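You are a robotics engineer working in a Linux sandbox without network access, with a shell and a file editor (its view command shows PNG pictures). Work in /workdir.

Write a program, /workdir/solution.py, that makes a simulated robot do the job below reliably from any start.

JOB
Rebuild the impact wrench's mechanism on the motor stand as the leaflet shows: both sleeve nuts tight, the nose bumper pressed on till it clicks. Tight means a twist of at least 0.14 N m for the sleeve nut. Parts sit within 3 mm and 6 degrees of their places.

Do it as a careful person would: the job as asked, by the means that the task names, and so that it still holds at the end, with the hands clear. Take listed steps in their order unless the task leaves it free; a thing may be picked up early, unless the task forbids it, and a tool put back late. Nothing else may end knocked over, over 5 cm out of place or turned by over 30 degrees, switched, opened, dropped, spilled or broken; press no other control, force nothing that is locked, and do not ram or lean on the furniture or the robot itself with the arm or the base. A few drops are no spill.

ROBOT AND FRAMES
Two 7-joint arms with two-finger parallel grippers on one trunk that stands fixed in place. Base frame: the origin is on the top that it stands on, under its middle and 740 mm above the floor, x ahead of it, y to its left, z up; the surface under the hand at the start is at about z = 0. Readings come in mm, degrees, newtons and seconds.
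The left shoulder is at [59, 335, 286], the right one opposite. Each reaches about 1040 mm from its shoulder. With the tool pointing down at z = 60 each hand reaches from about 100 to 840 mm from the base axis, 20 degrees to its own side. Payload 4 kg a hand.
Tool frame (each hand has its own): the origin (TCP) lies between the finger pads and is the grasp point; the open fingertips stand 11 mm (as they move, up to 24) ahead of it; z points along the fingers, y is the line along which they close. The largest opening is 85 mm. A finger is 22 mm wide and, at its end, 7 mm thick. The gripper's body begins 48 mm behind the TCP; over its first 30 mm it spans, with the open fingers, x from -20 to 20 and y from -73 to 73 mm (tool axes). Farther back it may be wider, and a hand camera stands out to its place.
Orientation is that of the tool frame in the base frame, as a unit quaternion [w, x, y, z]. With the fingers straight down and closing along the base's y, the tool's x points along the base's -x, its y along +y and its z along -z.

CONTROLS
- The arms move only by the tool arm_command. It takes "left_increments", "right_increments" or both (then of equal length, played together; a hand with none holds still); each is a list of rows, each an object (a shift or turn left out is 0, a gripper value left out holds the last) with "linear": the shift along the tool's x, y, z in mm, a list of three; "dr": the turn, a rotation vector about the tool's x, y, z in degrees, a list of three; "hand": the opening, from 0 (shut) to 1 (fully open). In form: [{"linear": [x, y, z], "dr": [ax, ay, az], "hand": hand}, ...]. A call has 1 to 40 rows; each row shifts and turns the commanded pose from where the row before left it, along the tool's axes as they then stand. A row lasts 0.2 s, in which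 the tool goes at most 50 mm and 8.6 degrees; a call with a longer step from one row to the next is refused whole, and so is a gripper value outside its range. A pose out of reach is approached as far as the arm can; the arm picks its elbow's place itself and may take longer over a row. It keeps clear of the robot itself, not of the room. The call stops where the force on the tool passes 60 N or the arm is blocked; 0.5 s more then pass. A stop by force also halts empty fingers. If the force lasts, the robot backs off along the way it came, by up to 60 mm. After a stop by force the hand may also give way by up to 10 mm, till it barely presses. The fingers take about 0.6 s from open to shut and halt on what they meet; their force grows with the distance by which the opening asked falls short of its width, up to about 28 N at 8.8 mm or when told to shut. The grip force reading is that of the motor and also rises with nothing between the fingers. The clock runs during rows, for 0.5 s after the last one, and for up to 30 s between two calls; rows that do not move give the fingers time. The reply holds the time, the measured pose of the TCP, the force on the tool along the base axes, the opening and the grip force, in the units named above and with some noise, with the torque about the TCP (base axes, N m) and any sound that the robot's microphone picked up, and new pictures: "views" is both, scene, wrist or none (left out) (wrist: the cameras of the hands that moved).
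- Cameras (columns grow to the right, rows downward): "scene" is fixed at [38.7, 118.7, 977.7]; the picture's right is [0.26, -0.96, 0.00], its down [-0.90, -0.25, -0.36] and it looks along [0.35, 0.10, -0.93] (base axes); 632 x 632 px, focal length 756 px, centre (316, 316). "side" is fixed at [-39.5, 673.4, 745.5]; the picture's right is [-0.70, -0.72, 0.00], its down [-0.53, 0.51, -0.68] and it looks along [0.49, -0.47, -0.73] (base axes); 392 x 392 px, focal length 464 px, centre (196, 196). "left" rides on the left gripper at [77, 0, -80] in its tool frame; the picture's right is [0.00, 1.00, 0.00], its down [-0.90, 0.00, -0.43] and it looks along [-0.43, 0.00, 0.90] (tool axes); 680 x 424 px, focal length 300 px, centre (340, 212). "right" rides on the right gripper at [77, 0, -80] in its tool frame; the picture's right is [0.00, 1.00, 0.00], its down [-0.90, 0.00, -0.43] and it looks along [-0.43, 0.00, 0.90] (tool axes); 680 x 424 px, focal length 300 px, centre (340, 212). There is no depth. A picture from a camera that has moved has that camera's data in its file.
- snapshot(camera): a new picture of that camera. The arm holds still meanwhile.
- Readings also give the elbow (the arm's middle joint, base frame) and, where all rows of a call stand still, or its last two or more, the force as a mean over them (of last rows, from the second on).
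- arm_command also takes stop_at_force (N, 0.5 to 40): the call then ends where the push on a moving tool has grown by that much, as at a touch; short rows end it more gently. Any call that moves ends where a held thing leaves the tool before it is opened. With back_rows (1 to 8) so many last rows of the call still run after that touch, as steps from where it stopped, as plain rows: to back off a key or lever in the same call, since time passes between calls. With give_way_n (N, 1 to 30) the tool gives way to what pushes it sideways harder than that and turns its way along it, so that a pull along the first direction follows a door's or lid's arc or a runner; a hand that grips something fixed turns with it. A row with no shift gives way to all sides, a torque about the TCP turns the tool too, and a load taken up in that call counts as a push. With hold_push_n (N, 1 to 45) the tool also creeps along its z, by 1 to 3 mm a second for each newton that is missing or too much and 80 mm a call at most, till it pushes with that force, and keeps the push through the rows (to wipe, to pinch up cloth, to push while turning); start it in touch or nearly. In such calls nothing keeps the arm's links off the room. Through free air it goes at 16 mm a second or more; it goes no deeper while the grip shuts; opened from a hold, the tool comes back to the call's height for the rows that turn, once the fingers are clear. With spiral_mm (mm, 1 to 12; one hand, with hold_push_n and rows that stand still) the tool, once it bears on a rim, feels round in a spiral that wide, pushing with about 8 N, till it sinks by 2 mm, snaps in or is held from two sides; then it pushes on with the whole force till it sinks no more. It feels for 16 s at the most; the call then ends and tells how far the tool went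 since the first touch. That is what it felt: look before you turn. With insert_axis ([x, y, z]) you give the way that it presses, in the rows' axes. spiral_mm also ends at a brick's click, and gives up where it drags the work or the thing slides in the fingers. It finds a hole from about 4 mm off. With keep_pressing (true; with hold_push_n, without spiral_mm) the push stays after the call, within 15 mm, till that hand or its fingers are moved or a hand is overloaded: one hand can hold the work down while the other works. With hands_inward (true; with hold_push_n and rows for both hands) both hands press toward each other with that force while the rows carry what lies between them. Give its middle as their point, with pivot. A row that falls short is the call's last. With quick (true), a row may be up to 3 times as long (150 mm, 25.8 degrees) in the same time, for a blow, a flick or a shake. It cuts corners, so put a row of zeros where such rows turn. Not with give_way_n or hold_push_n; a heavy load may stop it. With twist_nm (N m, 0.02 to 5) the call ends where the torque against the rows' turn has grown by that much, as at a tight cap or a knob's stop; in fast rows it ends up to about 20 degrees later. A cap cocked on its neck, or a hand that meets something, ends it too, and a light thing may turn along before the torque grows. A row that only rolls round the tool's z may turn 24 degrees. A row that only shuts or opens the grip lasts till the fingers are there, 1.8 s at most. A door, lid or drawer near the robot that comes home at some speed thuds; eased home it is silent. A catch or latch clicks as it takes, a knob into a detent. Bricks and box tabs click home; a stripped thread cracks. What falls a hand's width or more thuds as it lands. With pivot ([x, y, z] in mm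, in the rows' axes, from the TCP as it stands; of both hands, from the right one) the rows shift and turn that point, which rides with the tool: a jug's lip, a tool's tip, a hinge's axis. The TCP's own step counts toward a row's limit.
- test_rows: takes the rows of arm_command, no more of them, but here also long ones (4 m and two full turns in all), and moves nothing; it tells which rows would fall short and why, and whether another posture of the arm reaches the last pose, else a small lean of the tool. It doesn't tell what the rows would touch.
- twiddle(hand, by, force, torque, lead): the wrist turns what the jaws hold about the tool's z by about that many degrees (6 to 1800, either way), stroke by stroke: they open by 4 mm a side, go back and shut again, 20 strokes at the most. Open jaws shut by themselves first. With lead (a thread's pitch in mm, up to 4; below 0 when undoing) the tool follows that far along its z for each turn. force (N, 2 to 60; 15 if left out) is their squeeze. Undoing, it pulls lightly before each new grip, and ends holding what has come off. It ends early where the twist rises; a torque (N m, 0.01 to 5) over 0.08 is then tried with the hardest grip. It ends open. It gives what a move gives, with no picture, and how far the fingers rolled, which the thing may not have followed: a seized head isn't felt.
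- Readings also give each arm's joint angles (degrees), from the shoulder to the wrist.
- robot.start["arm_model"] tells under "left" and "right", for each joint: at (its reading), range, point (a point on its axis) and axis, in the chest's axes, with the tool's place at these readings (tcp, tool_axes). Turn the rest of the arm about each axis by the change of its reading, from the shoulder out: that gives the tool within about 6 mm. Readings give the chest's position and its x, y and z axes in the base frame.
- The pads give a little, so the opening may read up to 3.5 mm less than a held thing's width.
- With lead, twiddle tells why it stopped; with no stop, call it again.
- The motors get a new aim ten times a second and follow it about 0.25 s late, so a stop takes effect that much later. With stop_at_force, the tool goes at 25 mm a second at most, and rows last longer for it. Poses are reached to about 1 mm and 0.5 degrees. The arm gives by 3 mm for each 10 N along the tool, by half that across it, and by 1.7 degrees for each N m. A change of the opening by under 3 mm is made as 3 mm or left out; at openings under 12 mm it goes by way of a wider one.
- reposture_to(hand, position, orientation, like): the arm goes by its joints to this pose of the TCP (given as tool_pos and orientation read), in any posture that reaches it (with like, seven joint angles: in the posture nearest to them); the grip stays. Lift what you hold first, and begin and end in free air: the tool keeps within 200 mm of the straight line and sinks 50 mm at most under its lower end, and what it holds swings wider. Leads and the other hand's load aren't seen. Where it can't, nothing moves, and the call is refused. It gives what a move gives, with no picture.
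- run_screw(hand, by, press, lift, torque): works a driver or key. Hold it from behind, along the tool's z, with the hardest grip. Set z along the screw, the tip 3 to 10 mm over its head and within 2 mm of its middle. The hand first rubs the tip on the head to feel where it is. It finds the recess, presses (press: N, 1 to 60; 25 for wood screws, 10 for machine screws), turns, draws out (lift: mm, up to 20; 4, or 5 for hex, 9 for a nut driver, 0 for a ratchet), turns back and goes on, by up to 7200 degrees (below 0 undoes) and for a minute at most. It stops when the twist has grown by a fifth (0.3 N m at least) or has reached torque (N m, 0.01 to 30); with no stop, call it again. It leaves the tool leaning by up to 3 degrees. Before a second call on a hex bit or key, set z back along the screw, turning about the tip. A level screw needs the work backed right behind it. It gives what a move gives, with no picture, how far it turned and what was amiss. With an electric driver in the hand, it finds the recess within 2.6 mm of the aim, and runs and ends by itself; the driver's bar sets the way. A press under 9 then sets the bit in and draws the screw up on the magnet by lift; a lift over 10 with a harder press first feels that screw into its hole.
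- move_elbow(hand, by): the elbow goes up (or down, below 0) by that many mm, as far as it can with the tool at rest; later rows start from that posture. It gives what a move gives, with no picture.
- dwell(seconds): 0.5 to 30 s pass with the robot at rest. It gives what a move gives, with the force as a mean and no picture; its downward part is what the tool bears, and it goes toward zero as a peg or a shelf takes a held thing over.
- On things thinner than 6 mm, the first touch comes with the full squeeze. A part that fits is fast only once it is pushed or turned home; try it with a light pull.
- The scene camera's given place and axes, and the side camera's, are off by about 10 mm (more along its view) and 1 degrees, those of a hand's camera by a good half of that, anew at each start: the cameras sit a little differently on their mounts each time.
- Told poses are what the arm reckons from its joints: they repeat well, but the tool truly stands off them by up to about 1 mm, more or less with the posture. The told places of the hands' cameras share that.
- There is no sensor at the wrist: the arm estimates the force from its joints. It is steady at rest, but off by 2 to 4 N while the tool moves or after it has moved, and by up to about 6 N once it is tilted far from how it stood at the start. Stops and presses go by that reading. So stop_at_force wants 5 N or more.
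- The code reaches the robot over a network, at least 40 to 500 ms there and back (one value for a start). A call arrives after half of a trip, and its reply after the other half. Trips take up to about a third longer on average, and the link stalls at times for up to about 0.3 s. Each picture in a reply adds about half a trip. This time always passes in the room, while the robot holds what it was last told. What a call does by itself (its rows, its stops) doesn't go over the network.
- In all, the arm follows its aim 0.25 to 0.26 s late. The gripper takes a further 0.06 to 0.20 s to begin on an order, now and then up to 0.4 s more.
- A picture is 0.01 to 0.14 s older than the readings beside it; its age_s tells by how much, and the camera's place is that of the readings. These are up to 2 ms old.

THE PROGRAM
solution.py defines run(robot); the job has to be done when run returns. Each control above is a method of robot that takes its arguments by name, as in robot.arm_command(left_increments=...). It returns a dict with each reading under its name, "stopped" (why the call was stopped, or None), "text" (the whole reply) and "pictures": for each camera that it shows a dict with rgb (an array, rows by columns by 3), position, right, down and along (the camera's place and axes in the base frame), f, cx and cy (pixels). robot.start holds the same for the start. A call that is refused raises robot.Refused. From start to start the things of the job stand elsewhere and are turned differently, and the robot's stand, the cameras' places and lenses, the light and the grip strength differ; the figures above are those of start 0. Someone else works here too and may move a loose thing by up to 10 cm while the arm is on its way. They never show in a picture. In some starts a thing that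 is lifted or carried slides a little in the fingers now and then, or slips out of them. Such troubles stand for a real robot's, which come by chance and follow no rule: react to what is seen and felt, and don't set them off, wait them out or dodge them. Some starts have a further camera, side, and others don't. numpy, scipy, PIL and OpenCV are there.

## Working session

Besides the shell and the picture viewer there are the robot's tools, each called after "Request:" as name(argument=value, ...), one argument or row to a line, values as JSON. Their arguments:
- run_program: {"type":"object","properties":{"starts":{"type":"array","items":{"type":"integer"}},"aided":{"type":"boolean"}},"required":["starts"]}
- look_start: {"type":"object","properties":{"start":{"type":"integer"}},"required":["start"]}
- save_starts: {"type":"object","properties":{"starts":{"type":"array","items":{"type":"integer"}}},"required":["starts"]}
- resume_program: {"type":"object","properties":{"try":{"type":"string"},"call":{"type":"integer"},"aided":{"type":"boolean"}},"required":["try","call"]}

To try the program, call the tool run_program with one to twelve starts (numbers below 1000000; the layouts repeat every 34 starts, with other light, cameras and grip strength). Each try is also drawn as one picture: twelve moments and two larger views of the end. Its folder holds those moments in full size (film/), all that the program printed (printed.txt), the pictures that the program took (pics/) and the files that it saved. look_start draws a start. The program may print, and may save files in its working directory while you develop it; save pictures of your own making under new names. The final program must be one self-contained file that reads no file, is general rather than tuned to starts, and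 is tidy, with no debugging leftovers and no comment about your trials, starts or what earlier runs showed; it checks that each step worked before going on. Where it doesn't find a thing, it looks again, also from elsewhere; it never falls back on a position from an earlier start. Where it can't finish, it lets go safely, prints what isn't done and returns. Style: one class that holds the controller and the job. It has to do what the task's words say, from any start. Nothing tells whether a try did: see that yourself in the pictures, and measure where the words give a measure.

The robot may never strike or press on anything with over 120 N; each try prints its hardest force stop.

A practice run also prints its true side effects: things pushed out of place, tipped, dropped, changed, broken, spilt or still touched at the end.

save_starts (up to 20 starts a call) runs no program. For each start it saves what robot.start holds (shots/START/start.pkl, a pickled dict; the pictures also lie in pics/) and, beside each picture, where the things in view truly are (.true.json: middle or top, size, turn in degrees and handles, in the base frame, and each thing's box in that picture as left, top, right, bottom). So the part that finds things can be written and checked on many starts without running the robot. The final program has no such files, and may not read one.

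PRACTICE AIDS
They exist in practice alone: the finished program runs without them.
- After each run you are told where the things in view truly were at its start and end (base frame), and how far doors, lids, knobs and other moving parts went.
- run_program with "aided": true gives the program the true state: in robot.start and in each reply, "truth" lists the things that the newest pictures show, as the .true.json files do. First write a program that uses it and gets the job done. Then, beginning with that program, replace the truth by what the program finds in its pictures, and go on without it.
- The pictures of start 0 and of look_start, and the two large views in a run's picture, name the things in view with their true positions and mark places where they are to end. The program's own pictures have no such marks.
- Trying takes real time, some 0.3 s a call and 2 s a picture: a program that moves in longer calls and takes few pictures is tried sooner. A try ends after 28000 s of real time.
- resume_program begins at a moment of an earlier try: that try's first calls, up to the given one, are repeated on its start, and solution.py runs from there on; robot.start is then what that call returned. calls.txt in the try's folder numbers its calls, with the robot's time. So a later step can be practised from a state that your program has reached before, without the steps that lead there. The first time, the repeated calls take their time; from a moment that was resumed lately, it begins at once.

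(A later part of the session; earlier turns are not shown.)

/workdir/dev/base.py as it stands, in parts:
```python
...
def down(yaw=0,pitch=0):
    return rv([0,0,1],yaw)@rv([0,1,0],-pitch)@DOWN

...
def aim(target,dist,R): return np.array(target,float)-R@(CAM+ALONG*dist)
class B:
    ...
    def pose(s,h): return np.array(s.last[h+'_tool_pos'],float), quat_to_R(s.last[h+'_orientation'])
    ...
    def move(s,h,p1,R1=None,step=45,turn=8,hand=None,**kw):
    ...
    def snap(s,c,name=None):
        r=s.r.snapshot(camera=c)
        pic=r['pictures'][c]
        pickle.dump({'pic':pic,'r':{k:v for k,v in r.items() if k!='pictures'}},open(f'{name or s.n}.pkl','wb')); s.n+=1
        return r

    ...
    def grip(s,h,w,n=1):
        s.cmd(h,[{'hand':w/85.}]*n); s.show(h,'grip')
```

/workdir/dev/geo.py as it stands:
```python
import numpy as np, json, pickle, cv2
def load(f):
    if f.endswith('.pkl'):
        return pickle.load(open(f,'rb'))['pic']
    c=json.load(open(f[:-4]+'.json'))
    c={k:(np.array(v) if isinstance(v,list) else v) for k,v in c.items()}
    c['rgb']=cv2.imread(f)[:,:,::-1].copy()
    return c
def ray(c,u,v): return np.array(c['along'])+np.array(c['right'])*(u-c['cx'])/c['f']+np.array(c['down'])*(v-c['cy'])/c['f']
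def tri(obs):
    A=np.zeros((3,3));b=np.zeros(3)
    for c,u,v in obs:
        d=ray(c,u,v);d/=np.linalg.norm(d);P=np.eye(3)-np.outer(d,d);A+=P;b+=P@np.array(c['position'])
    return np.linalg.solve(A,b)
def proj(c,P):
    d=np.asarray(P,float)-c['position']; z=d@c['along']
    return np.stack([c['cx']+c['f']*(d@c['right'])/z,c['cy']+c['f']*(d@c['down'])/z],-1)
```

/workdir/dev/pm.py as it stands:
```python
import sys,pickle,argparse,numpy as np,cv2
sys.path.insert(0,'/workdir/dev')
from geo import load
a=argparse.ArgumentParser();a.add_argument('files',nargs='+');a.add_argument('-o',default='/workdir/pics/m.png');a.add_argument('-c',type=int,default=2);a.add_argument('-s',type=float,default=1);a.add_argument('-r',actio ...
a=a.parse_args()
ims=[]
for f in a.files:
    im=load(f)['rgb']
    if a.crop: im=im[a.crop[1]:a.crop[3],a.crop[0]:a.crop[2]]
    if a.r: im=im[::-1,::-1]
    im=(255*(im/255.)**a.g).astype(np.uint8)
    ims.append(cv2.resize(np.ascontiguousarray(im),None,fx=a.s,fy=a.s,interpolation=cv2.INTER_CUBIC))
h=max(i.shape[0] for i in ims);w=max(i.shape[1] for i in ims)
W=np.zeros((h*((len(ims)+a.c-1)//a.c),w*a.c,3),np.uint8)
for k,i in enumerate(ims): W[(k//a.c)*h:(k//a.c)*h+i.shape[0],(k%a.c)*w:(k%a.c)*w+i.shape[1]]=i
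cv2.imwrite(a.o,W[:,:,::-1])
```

View /workdir/pics/m.png

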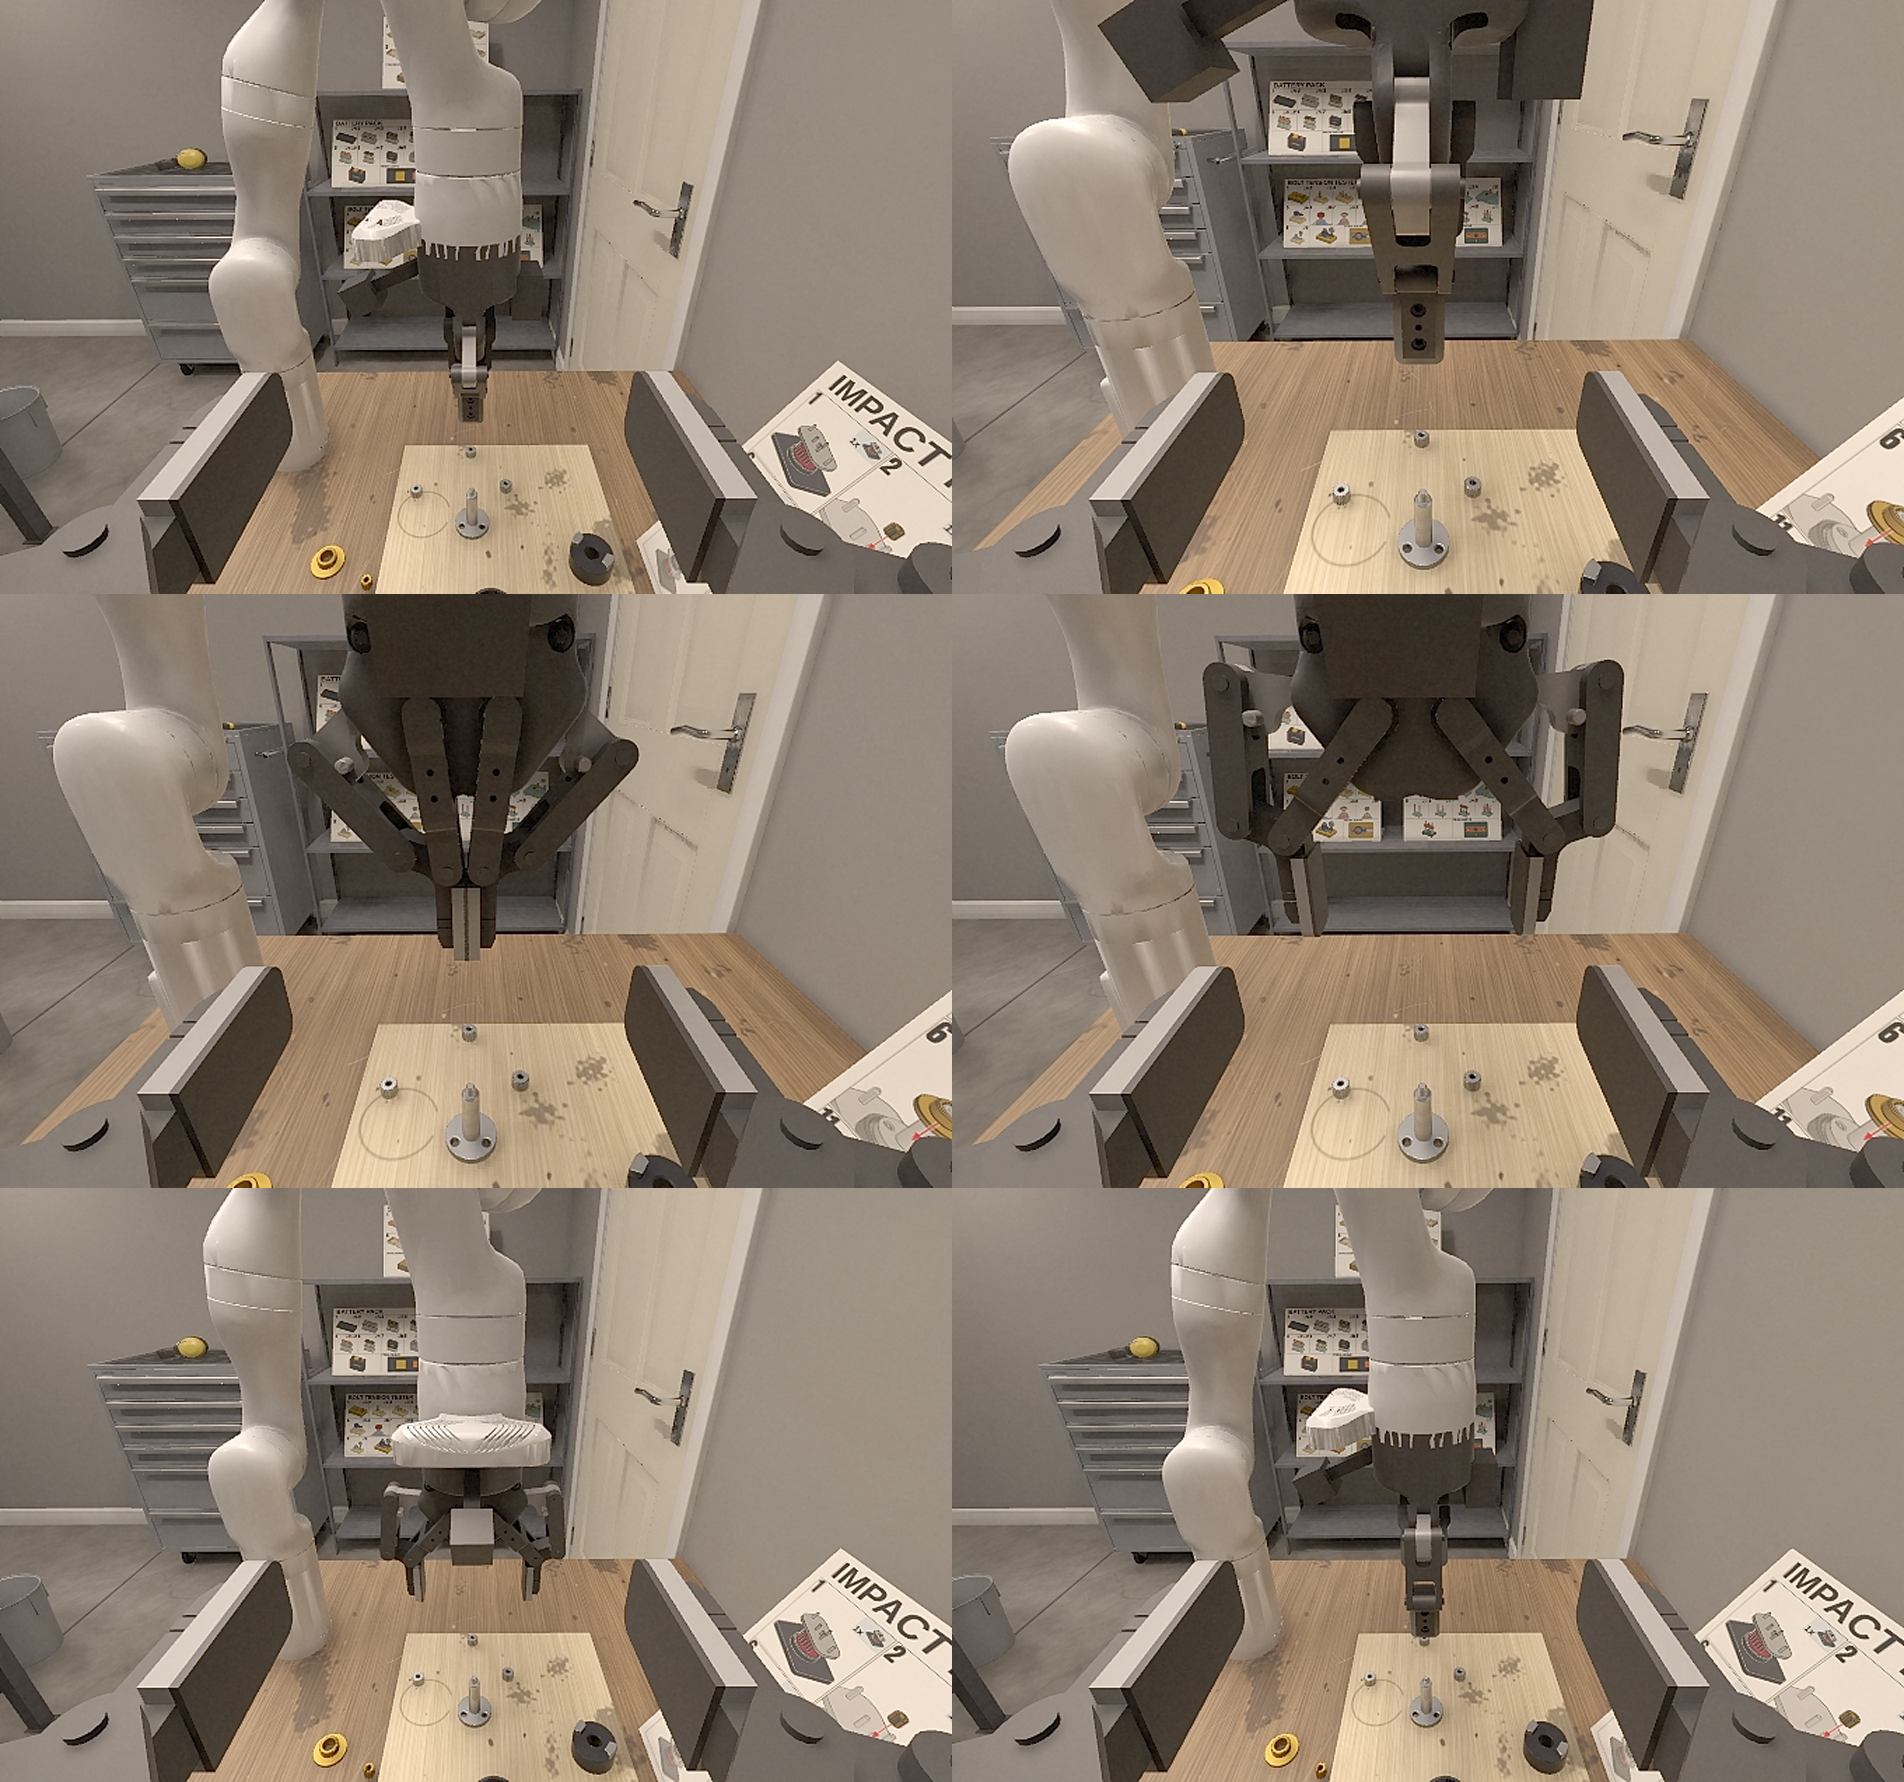

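```bash
cd /workdir; cat >> dev/base.py <<'EOF'
    def fine(s,h,p,R,tol=0.3,n=6):
        for i in range(n):
            q,Q=s.pose(h)
            if np.linalg.norm(q-p)<tol and np.degrees(Rot.from_matrix(Q.T@R).magnitude())<0.35: break
            s.move(h,p,R)
def tip(w):
    return 11+57.15*(np.cos(np.arcsin((w/2-5.3)/57.15))-np.cos(np.radians(40.6)))
EOF
cat > dev/e4.py <<'EOF'
def run(robot):
    b=B(robot)
    T={}
    for t in robot.start['truth']: T.setdefault(t['name'],t)
    for h,o,sg,names in (('left','right',1,(('sun gear',11,5),('planet gear',15,5),('ring gear',54,6),('cam shaft',14,22),('spring seat',20,6),('impact hammer',46,16),('hammer spring',31,8))),
                         ('right','left',-1,(('square drive anvil',14,12),('bronze bushing',26,5),('sleeve nut',21,9),('hammer case',34,9),('nose bumper',42,6)))):
        b.move(h,[350,sg*250,330],down(0)); b.move(o,[350,-sg*330,330],down(-sg*45)); b.move(o,[330,-sg*330,330],down(-sg*90))
        Ro=down(-sg*90,-105); C=np.array([330,sg*0.,290])
        far=aim(C,380,Ro)
        b.move(o,far,Ro)
        for name,w,depth in names:
            t=T[name]; tag=name.split()[-1] if 'gear' not in name else name.split()[0]
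            x,y,_=t['centre']; z0,z1=t['foot_top_z']
            yaw=0 if x>200 else sg*90
            if tag=='anvil': yaw=t['yaw']
            if tag=='spring': yaw=sg*45
            b.grip(h,85)
            b.move(h,[x,y,230],down(yaw))
            for k,(pitch,d) in enumerate(((-15,150),(0,150))):
                R=down(yaw,pitch); p=aim([x,y,z1],d,R)
                if tag=='spring': p[2]+=40
                b.move(h,p,R); b.snap(h,f'{tag}_t{k}')
            R=down(yaw)
            b.move(h,[x,y,z1+60],R,hand=min(85,w+14)/85)
            p=np.array([x,y,z1-depth+tip(w)])
            b.move(h,p,R,step=10); b.fine(h,p,R,0.5,2)
            b.grip(h,0); b.snap(h,f'{tag}_h')
            b.move(h,[x,y,290],R,step=30)
            mid=tip(w)-depth+(z1-z0)/2
            Rh=down(sg*90)
            b.move(h,C-Rh[:,2]*mid,Rh)
            b.move(o,aim(C,150+(z1-z0>60)*20,Ro),Ro); b.snap(o,f'{tag}_p0')
            Rh=down(sg*90,-55); bot=tip(w)-depth+(z1-z0)
            b.move(h,C+[0,sg*10,25]-Rh[:,2]*bot,Rh); b.snap(o,f'{tag}_p1')
            Rh=down(sg*30)
            b.move(h,C+[0,sg*10,0]-Rh[:,2]*mid,Rh); b.snap(o,f'{tag}_p2')
            b.move(o,far,Ro)
            b.move(h,[x,y,290],R); b.move(h,p+[0,0,20],R); b.move(h,p+[0,0,.5],R,step=8)
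            b.grip(h,min(85,w+12)); b.move(h,[x,y,230],R)
        b.move(o,[330,-sg*330,330],down(-sg*90))
EOF
cat dev/base.py dev/e4.py > solution.py
```

```text
(no output)
```

Request:
run_program(
  starts=[9],
  aided=true,
)

```text
start 9: the program ran to its end; ended at 467 s after 316 calls; force stops 1, the hardest at 69 N; side effects: none; picture: runs/007_start9/film.png
truly, at the start (base frame, mm): motor stand middle [381.0, -36.0, 57.0], turned -90.0 degrees; sun gear middle [213.0, 126.0, 6.0], turned 112.0 degrees; planet gear middle [375.0, 243.0, 18.0], turned 112.0 degrees; planet gear middle [327.0, 304.0, 18.0], turned 127.0 degrees; planet gear middle [255.0, 236.0, 18.0], turned -123.0 degrees; ring gear middle [350.0, 83.0, 18.0], turned 96.0 degrees; cam shaft middle [330.0, 192.0, 43.0], turned -122.0 degrees; spring seat middle [161.0, 152.0, 7.0], turned 85.0 degrees; hammer spring middle [484.0, -105.0, 23.0], turned 36.0 degrees; impact hammer middle [464.0, 141.0, 26.0], turned -42.0 degrees; square drive anvil middle [355.0, -366.0, 37.0], turned 24.0 degrees; bronze bushing middle [303.0, -389.0, 18.0], turned 66.0 degrees; hammer case middle [446.0, -226.0, 60.0], turned -90.0 degrees; sleeve nut middle [358.0, -176.0, 55.0], turned -90.0 degrees; sleeve nut middle [358.0, -246.0, 55.0], turned -90.0 degrees; nose bumper middle [123.0, -108.0, 7.0], turned 117.0 degrees
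truly, at the end (base frame, mm): motor stand middle [381.0, -36.0, 57.0], turned -90.0 degrees; sun gear middle [213.0, 124.0, 6.0], turned 112.0 degrees; planet gear middle [375.0, 242.0, 18.0], turned 122.0 degrees; planet gear middle [327.0, 304.0, 18.0], turned 127.0 degrees; planet gear middle [255.0, 236.0, 18.0], turned -123.0 degrees; ring gear middle [354.0, 80.0, 18.0], turned 93.0 degrees; cam shaft middle [330.0, 191.0, 43.0], turned -122.0 degrees; spring seat middle [161.0, 152.0, 7.0], turned 85.0 degrees; hammer spring middle [484.0, -106.0, 23.0], turned 36.0 degrees; impact hammer middle [464.0, 141.0, 26.0], turned -43.0 degrees; square drive anvil middle [355.0, -365.0, 37.0], turned 24.0 degrees; bronze bushing middle [303.0, -389.0, 18.0], turned 62.0 degrees; hammer case middle [451.0, -225.0, 60.0], turned -90.0 degrees; sleeve nut middle [369.0, -172.0, 61.0], turned -56.0 degrees; sleeve nut middle [358.0, -246.0, 55.0], turned -90.0 degrees; nose bumper middle [124.0, -108.0, 7.0], turned 116.0 degrees
```

```bash
cd /workdir/runs/007*; grep  'grip' log.txt | awk '{print $(NF-2),$(NF-1),$NF}' | tr '\n' ';'; grep -v None log.txt | head;  python3 ../../dev/pm.py {sun,planet,ring,shaft,seat,hammer,spring}_{t0,p0,p1,p2}.pkl -c 7 -s 1.6 -g 0.7 --crop 255 120 425 290; python3 - <<'EOF'
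import os
os.system("python3 ../../dev/pm.py "+' '.join(f'{n}_{v}.pkl' for v in ('t0','p0','p1','p2') for n in 'sun planet ring seat spring'.split())+" -c 5 -s 2.8 -g 0.7 --crop 270 135 410 275")
EOF
```

```text
85.1 0.1 None;12.0 23.5 None;23.2 0.1 None;84.8 0.0 None;16.0 23.3 None;27.5 0.0 None;84.8 0.1 None;0.0 20.0 None;66.4 0.1 None;85.1 0.0 None;13.6 23.9 None;25.9 0.1 None;85.1 0.0 None;0.0 19.7 None;32.0 0.2 None;85.1 0.1 None;48.0 23.7 None;58.4 0.1 None;85.1 0.1 None;31.7 23.9 None;42.9 0.2 None;85.1 0.0 None;12.8 23.5 None;25.9 0.0 None;85.1 0.1 None;26.4 23.9 None;38.4 0.0 None;85.1 0.2 None;20.8 23.5 None;33.3 0.0 None;85.1 0.1 None;32.8 23.7 None;46.4 0.0 None;85.1 0.1 None;22.1 23.3 None;54.1 0.1 None;move right [330.  -50.3 263.7] err [  -0.5  -210.51   40.74] [-0.81 -0.38  0.7 ] stopped in row 2 (right hand): the arm was blocked (upper arm on something outside); the commanded pose is now the measured one t 29.3 j [-49.6, 53.7, -12.6, 122.9, -48.9, 99.4, 170.4] F [2.0, 1.7, 0.6] w 85.1
move right [ 330.  -276.4  305.6] err [-1.4   5.34 -0.37] [-0.64 -0.46  0.86] stopped in row 1 (right hand): the arm was blocked (upper arm on something outside); the commanded pose is now the measured one t 37.0 j [-50.1, 53.7, -11.7, 121.7, -47.9, 101.1, 170.0] F [2.4, 2.6, 0.9] w 85.1
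move right [330.  -50.3 263.7] err [  -0.5  -182.21   34.34] [-0.52 -0.7   0.95] stopped in row 3 (right hand): the arm was blocked; the commanded pose is now the measured one t 66.4 j [-50.5, 56.2, -18.9, 125.5, -50.7, 92.3, 170.6] F [3.0, 2.4, 0.4] w 85.1
move right [ 330.  -276.4  305.6] err [-2.8  43.64 -6.57] [-0.86 -0.97  2.07] stopped in row 1 (right hand): the arm was blocked (upper arm on something outside); the commanded pose is now the measured one t 74.4 j [-48.0, 55.1, -16.0, 124.9, -50.5, 94.9, 171.7] F [3.2, 2.7, 0.7] w 85.1
move left [350.   83.   38.5] err [0.7  0.8  8.42] [-4.13 -1.49 -0.46] stopped in row 1 (left hand): the force on the tool passed its limit at 69 N (the readings are from after the stop); the commanded pose is now the measured one t 96.1 j [10.6, 39.8, -39.1, 121.2, 47.1, 30.4, 96.6] F [-0.4, -1.2, -0.6] w 83.2
move right [330.  -50.3 263.7] err [  -3.1  -135.81   25.44] [-0.64 -1.06  1.94] stopped in row 3 (right hand): the arm was blocked; the commanded pose is now the measured one t 104.5 j [-47.9, 59.5, -24.8, 128.9, -54.7, 83.8, 173.5] F [1.9, 2.8, 0.5] w 85.1
move right [ 330.  -276.4  305.6] err [ -5.1   90.04 -14.77] [-0.69 -1.14  2.91] stopped in row 2 (right hand): the arm was blocked (upper arm on something outside); the commanded pose is now the measured one t 112.1 j [-45.5, 58.2, -21.9, 128.6, -54.6, 86.5, 174.1] F [1.5, 1.8, 0.3] w 85.1
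move right [330.  -70.  267.3] err [ -5.3  -75.55  16.19] [-1.15 -1.73  3.07] stopped in row 2 (right hand): the arm was blocked (upper arm on something outside); the commanded pose is now the measured one t 137.7 j [-45.9, 62.8, -31.5, 131.1, -58.6, 75.2, 175.2] F [3.7, 1.0, 0.1] w 85.1
move right [ 330.  -276.4  305.6] err [ -9.7  132.64 -20.47] [-1.25 -1.88  4.21] stopped in row 2 (right hand): the arm was blocked (upper arm on something outside); the commanded pose is now the measured one t 144.5 j [-46.0, 62.8, -32.3, 131.0, -57.8, 74.8, 174.3] F [3.7, 1.4, -0.1] w 85.1
move right [330.  -50.3 263.7] err [ -8.1  -83.91  18.94] [-1.79 -2.39  4.08] stopped in row 2 (right hand): the arm was blocked (upper arm on something outside); the commanded pose is now the measured one t 171.8 j [-45.6, 63.5, -34.1, 131.3, -59.0, 72.3, 174.9] F [3.0, 0.8, 0.0] w 85.1
```

View /workdir/pics/m.png

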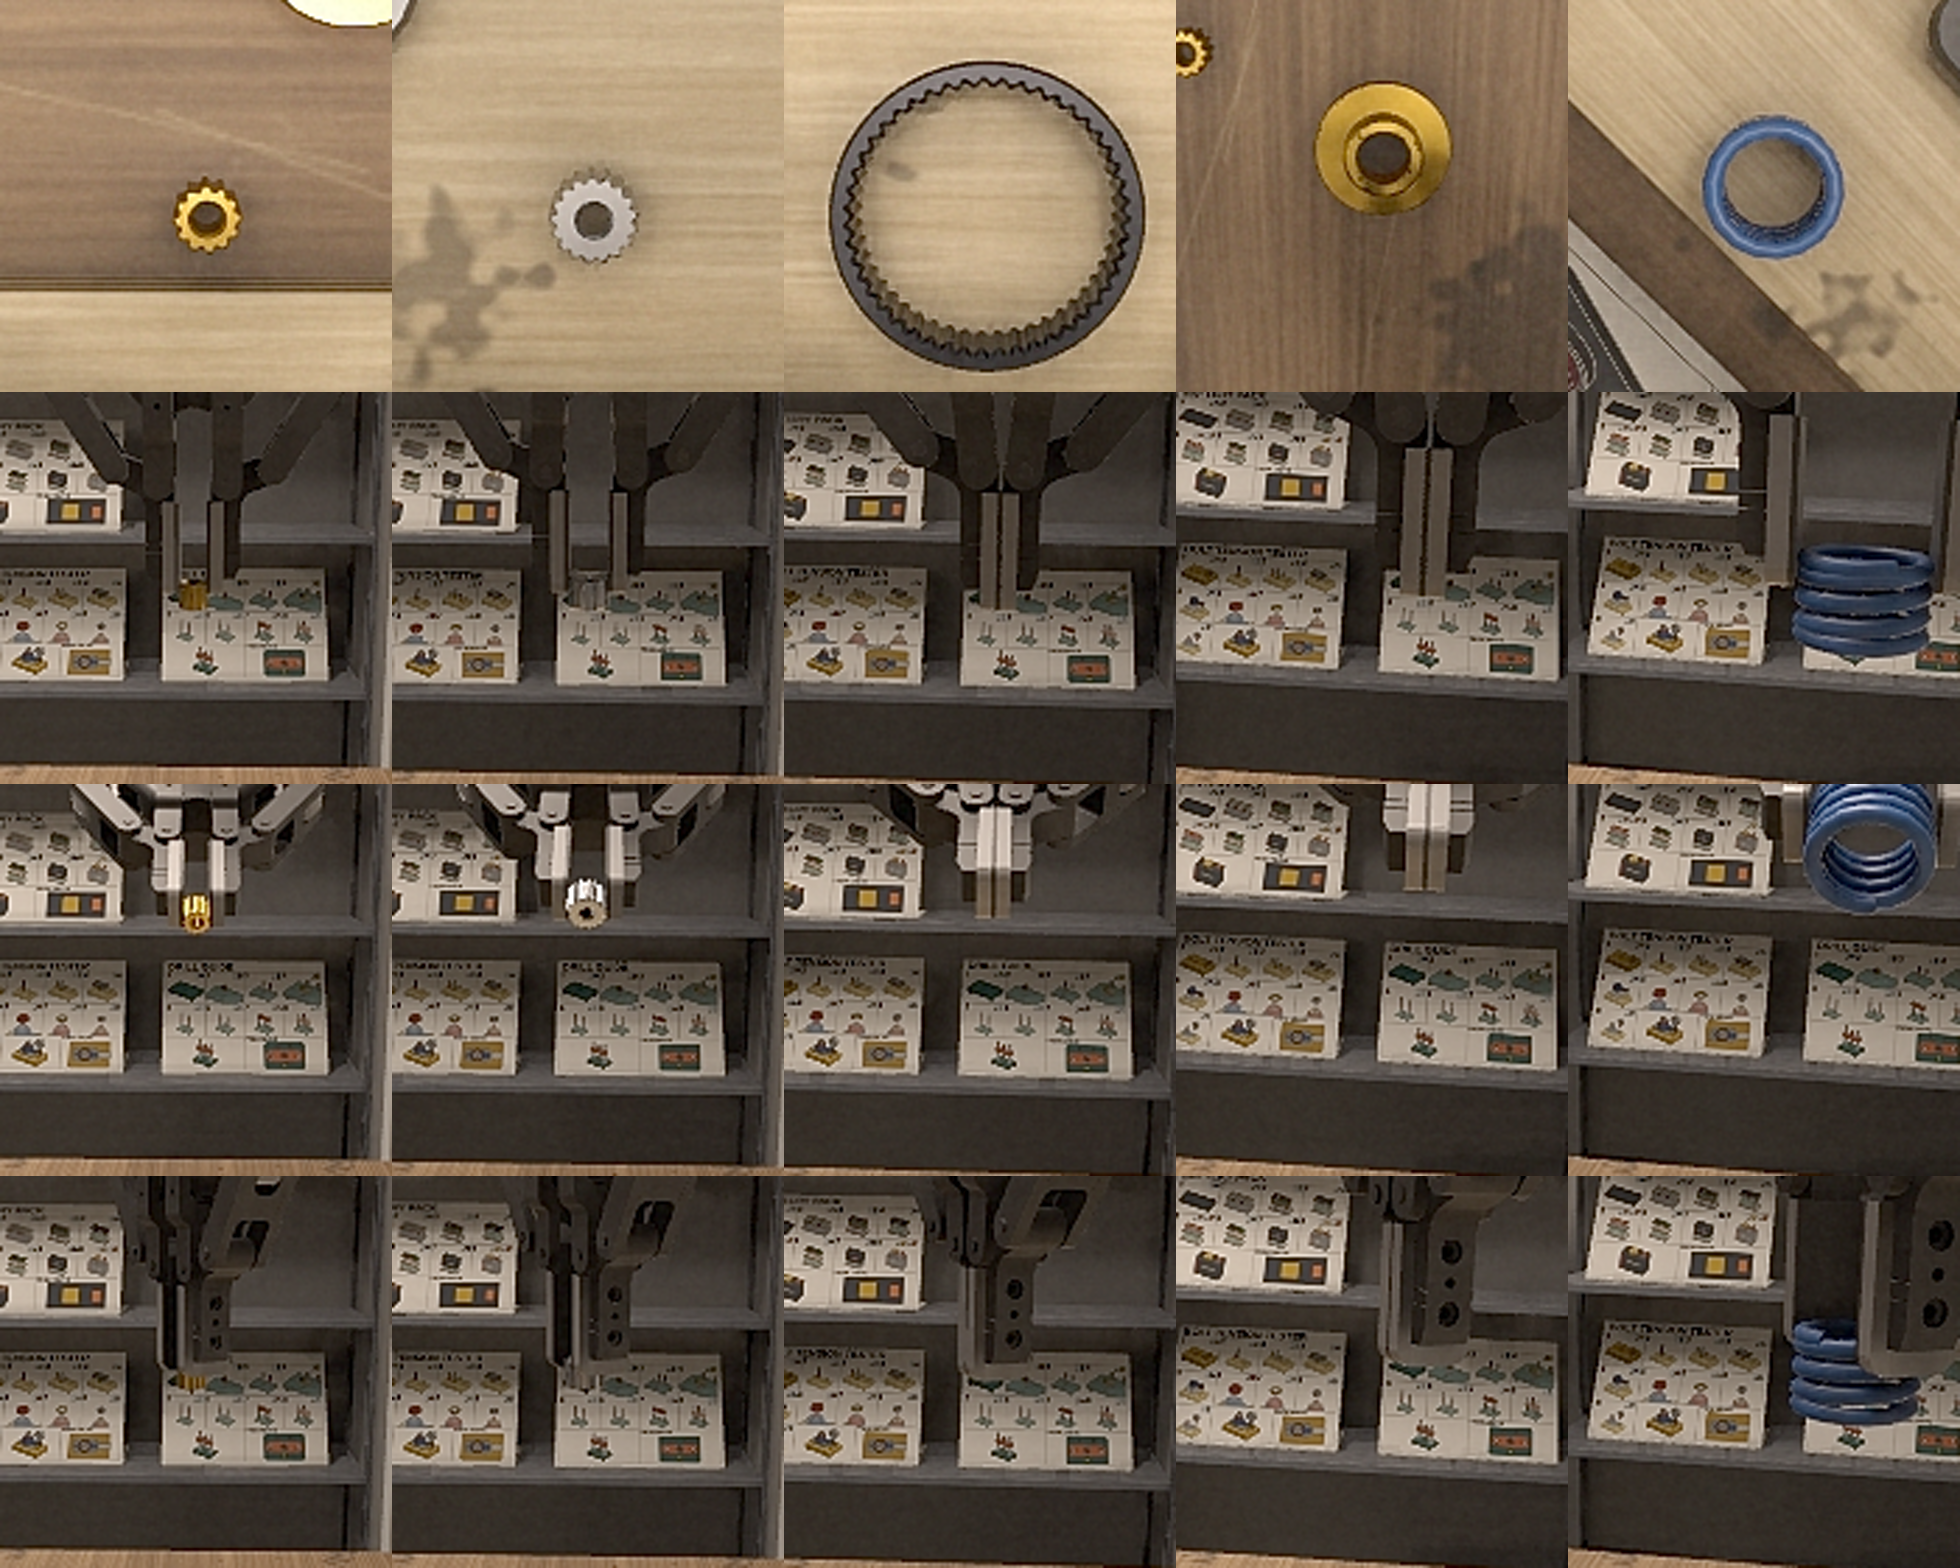

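```bash
cd /workdir/runs/007*; grep -n -v None log.txt | tail -n +11 | cut -c1-220 | head -20;  python3 - <<'EOF'
import os
os.system("python3 ../../dev/pm.py "+' '.join(f'{n}_{v}.pkl' for v in ('t0','p0','p1','p2') for n in 'shaft hammer anvil bushing nut case bumper'.split())+" -c 7 -s 1.45 -g 0.7 --crop 245 90 435 320")
EOF
```

```text
95:move right [ 330.  -276.4  305.6] err [-13.7  142.74 -21.47] [-2.   -2.58  5.56] stopped in row 2 (right hand): the arm was blocked (upper arm on something outside); the commanded pose is now the measured one t 179.1 
112:move right [330.  -50.3 263.7] err [-11.6  -67.61  15.44] [-2.11 -2.44  5.35] stopped in row 1 (right hand): the arm was blocked (upper arm on something outside); the commanded pose is now the measured one t 210.1 j 
115:move right [ 330.  -276.4  305.6] err [-16.7  158.04 -24.97] [-2.11 -2.49  6.61] stopped in row 2 (right hand): the arm was blocked (upper arm on something outside); the commanded pose is now the measured one t 216.7
132:move right [330.  -50.3 263.7] err [-14.4  -58.01  14.84] [-2.29 -2.41  6.45] stopped in row 1 (right hand): the arm was blocked; the commanded pose is now the measured one t 243.8 j [-44.2, 66.6, -39.4, 131.6, -60.0
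135:move right [ 330.  -276.4  305.6] err [-18.4  169.04 -26.87] [-2.46 -2.69  7.28] stopped in row 2 (right hand): the arm was blocked (upper arm on something outside); the commanded pose is now the measured one t 251.2
141:move right [ 330. -330.  330.] err [-19.3 221.1 -51. ] [101.95   5.2    7.52] stopped in row 2 (right hand): the arm was blocked; the commanded pose is now the measured one t 261.1 j [-44.4, 66.0, -39.9, 131.5, -58.9
162:move right [ 355.  -366.    93.7] err [ 1.3  -1.8  90.07] [-1.21 -0.37 -0.35] stopped in row 5 (right hand): the arm was blocked (upper arm on something outside); the commanded pose is now the measured one t 309.5 j 
```

View /workdir/pics/m.png

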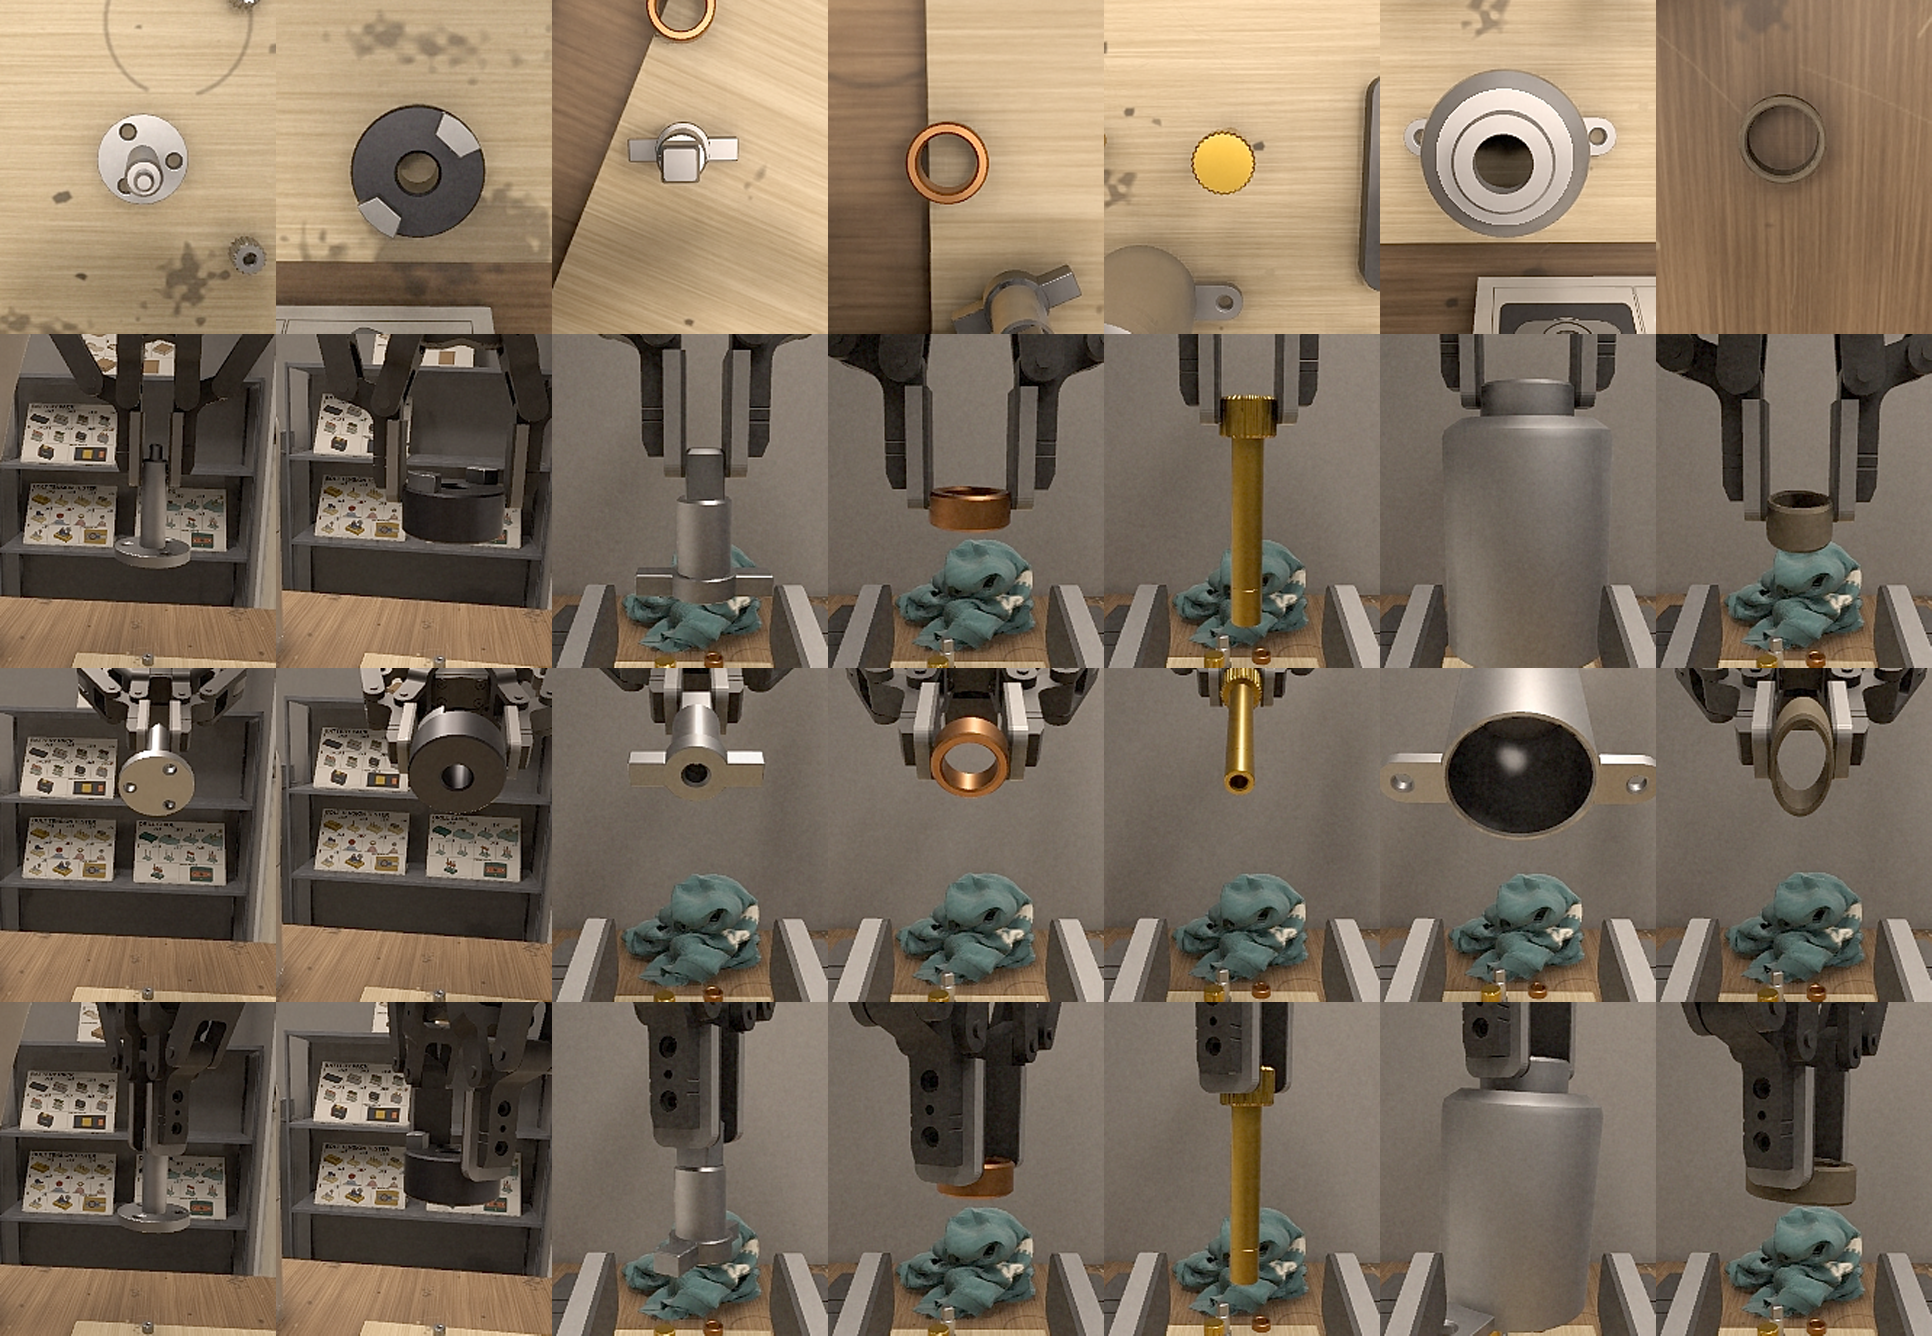

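View /workdir/runs/007_start9/film.png

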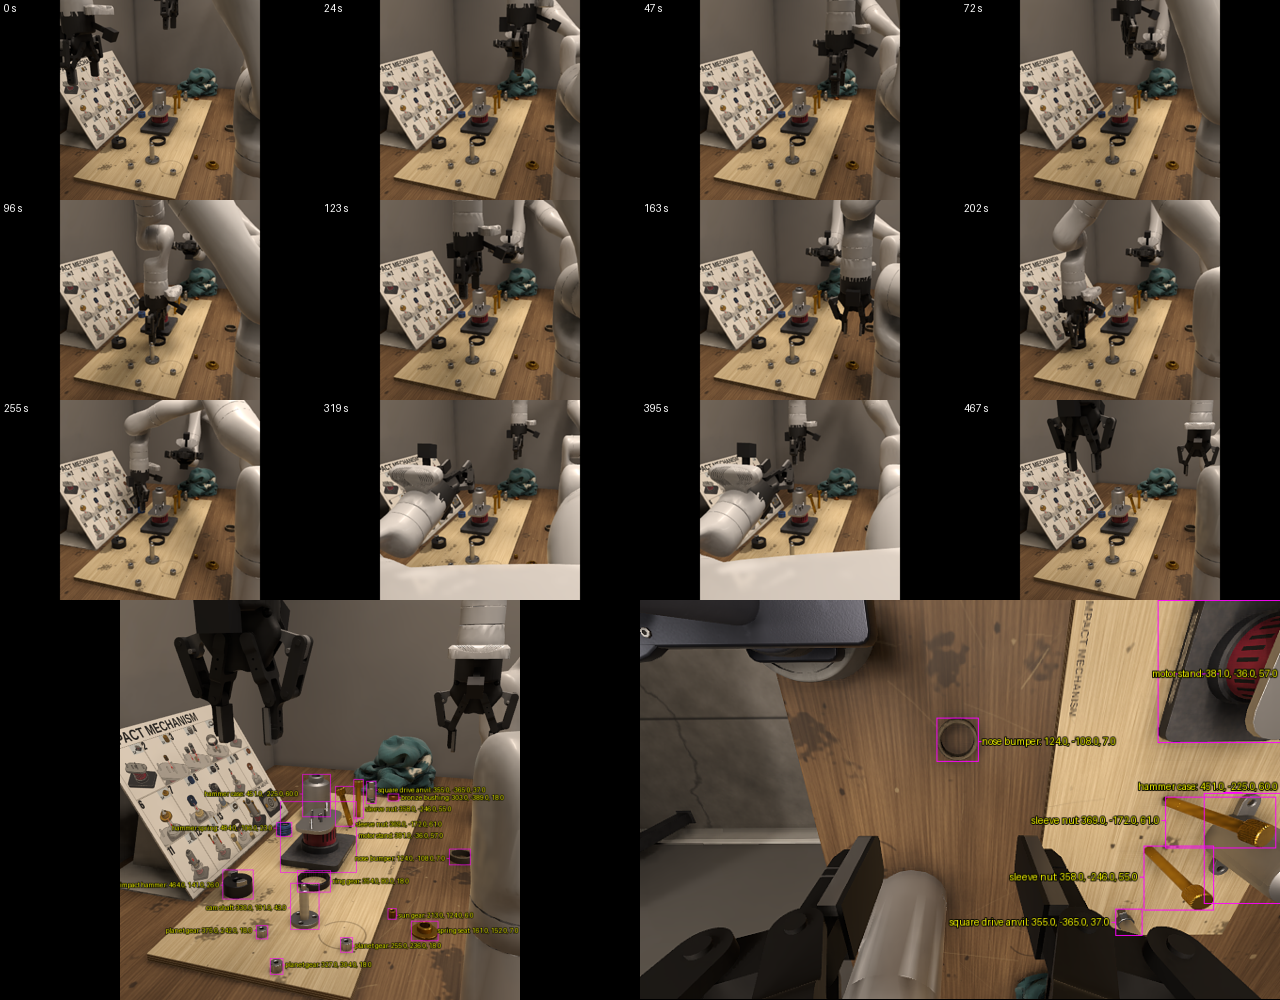

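```bash
cd /workdir; python3 - <<'EOF'
import json,numpy as np
for s in range(34):
    t=json.load(open(f'shots/{s}/pics/000_scene.true.json'))['things']
    o=[]
    for x in t:
        c=np.array(x['centre'][:2]); dl=np.hypot(*(c-[60,330])); dr=np.hypot(*(c-[60,-330]))
        if (min(dl,dr)<250 and max(dl,dr)>640) or min(dl,dr)<130 or np.hypot(*c)<140: o.append(f"{x['name'].split()[0]}{x['centre'][:2]} {min(dl,dr):.0f}/{max(dl,dr):.0f} t{x['tilt']}")
    near=[]
    for i,a in enumerate(t):
        for b in t[:i]:
            d=np.hypot(*(np.array(a['centre'][:2])-b['centre'][:2]))
            r=lambda x: {'motor stand':60,'hammer case':31}.get(x['name'],max(x['size'][:2])/2)
            if d-r(a)-r(b)<22: near.append(f"{a['name']}~{b['name']} {d-r(a)-r(b):.0f}")
    print(s,'; '.join(o),'|',near)
EOF
cd runs/007*; python3 ../../dev/pm.py {nut_h,nut_t1,case_t1,seat_t1,sun_h,planet_h,shaft_h,hammer_h,anvil_h,bushing_h,case_h,bumper_h}.pkl -c 4 -s 1.5 -g 0.8 --crop 190 150 490 424
```

```text
0 sun[279.0, 449.0] 249/809 t0; planet[146.0, 383.0] 101/718 t0; planet[238.0, 343.0] 178/696 t0; spring[264.0, 394.0] 214/752 t0 | []
1 planet[276.0, 437.0] 241/797 t0; planet[161.0, 254.0] 126/593 t0; planet[268.0, 303.0] 210/666 t0; nose[196.0, -300.0] 139/645 t36 | []
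2 planet[305.0, 302.0] 247/678 t0; square[299.0, -382.0] 245/751 t0 | []
3 sun[187.0, 398.0] 144/739 t0; planet[287.0, 279.0] 233/650 t0; planet[228.0, 358.0] 170/708 t0; planet[203.0, 404.0] 161/748 t180; spring[234.0, 445.0] 209/794 t0 | ['planet gear~sun gear 4']
4 planet[156.0, 452.0] 155/788 t0 | []
5 sun[151.0, 312.0] 93/648 t0 | ['sleeve nut~square drive anvil 16']
6  | []
7 planet[145.0, 328.0] 85/663 t0; planet[247.0, 395.0] 198/749 t0; spring[236.0, 456.0] 216/805 t0 | []
8 planet[117.0, 247.0] 101/580 t0; spring[268.0, 338.0] 208/700 t0 | []
9  | ['bronze bushing~square drive anvil 21']
10 nose[212.0, -314.0] 153/662 t21 | []
11 bronze[227.0, -315.0] 168/666 t0 | []
12 sun[264.0, 340.0] 204/700 t0; planet[217.0, 359.0] 160/707 t90 | []
13  | ['hammer spring~ring gear 22', 'impact hammer~cam shaft 21']
14 sun[270.0, 376.0] 215/737 t0; planet[166.0, 332.0] 106/670 t0; planet[244.0, 429.0] 209/781 t0 | []
15 sun[234.0, 362.0] 177/714 t0; planet[281.0, 304.0] 223/671 t0 | ['hammer spring~ring gear 19']
16 sun[241.0, 323.0] 181/678 t0; planet[262.0, 356.0] 204/715 t0; planet[162.0, 352.0] 104/690 t0; cam[308.0, 349.0] 249/723 t0 | ['cam shaft~planet gear 18', 'impact hammer~hammer spring 20']
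17 sun[242.0, 296.0] 185/652 t0; planet[210.0, 408.0] 169/753 t90; planet[181.0, 363.0] 125/703 t0 | []
18 sun[278.0, 393.0] 227/755 t0; planet[169.0, 359.0] 113/698 t0 | []
19 sun[285.0, 281.0] 230/651 t0; planet[211.0, 314.0] 152/661 t0; planet[245.0, 355.0] 187/710 t0; square[259.0, -340.0] 199/699 t94 | []
20 planet[162.0, 383.0] 115/720 t0; spring[219.0, 418.0] 182/765 t34 | []
21 bronze[244.0, -297.0] 187/653 t0; nose[221.0, -473.0] 215/819 t33 | []
22 planet[187.0, 368.0] 133/709 t0; spring[255.0, 387.0] 203/743 t0 | []
23 nose[220.0, -350.0] 161/699 t30 | ['planet gear~planet gear 15', 'square drive anvil~motor stand 19']
24 bronze[281.0, -340.0] 221/706 t0; nose[68.0, -106.0] 224/436 t0 | []
25 sun[181.0, 327.0] 121/668 t0; spring[222.0, 356.0] 164/705 t39 | ['planet gear~planet gear 17']
26 nose[116.0, -42.0] 293/376 t0 | []
27 square[252.0, -363.0] 195/719 t0 | []
28 sun[273.0, 421.0] 232/781 t0; spring[215.0, 374.0] 161/721 t26 | []
29 planet[183.0, 363.0] 127/704 t0; planet[183.0, 317.0] 124/659 t0; spring[257.0, 382.0] 204/739 t0; square[178.0, -330.0] 118/670 t96; nose[137.0, 16.0] 323/354 t0 | ['hammer spring~cam shaft 18']
30 planet[306.0, 373.0] 250/745 t0; spring[220.0, 431.0] 189/778 t36 | []
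31 planet[309.0, 330.0] 249/705 t0; planet[301.0, 266.0] 249/643 t0; planet[131.0, 401.0] 100/734 t0 | []
32 bronze[259.0, -307.0] 200/667 t0 | ['nose bumper~sleeve nut 15']
33 square[275.0, -389.0] 223/750 t0 | ['hammer spring~cam shaft 21']
```

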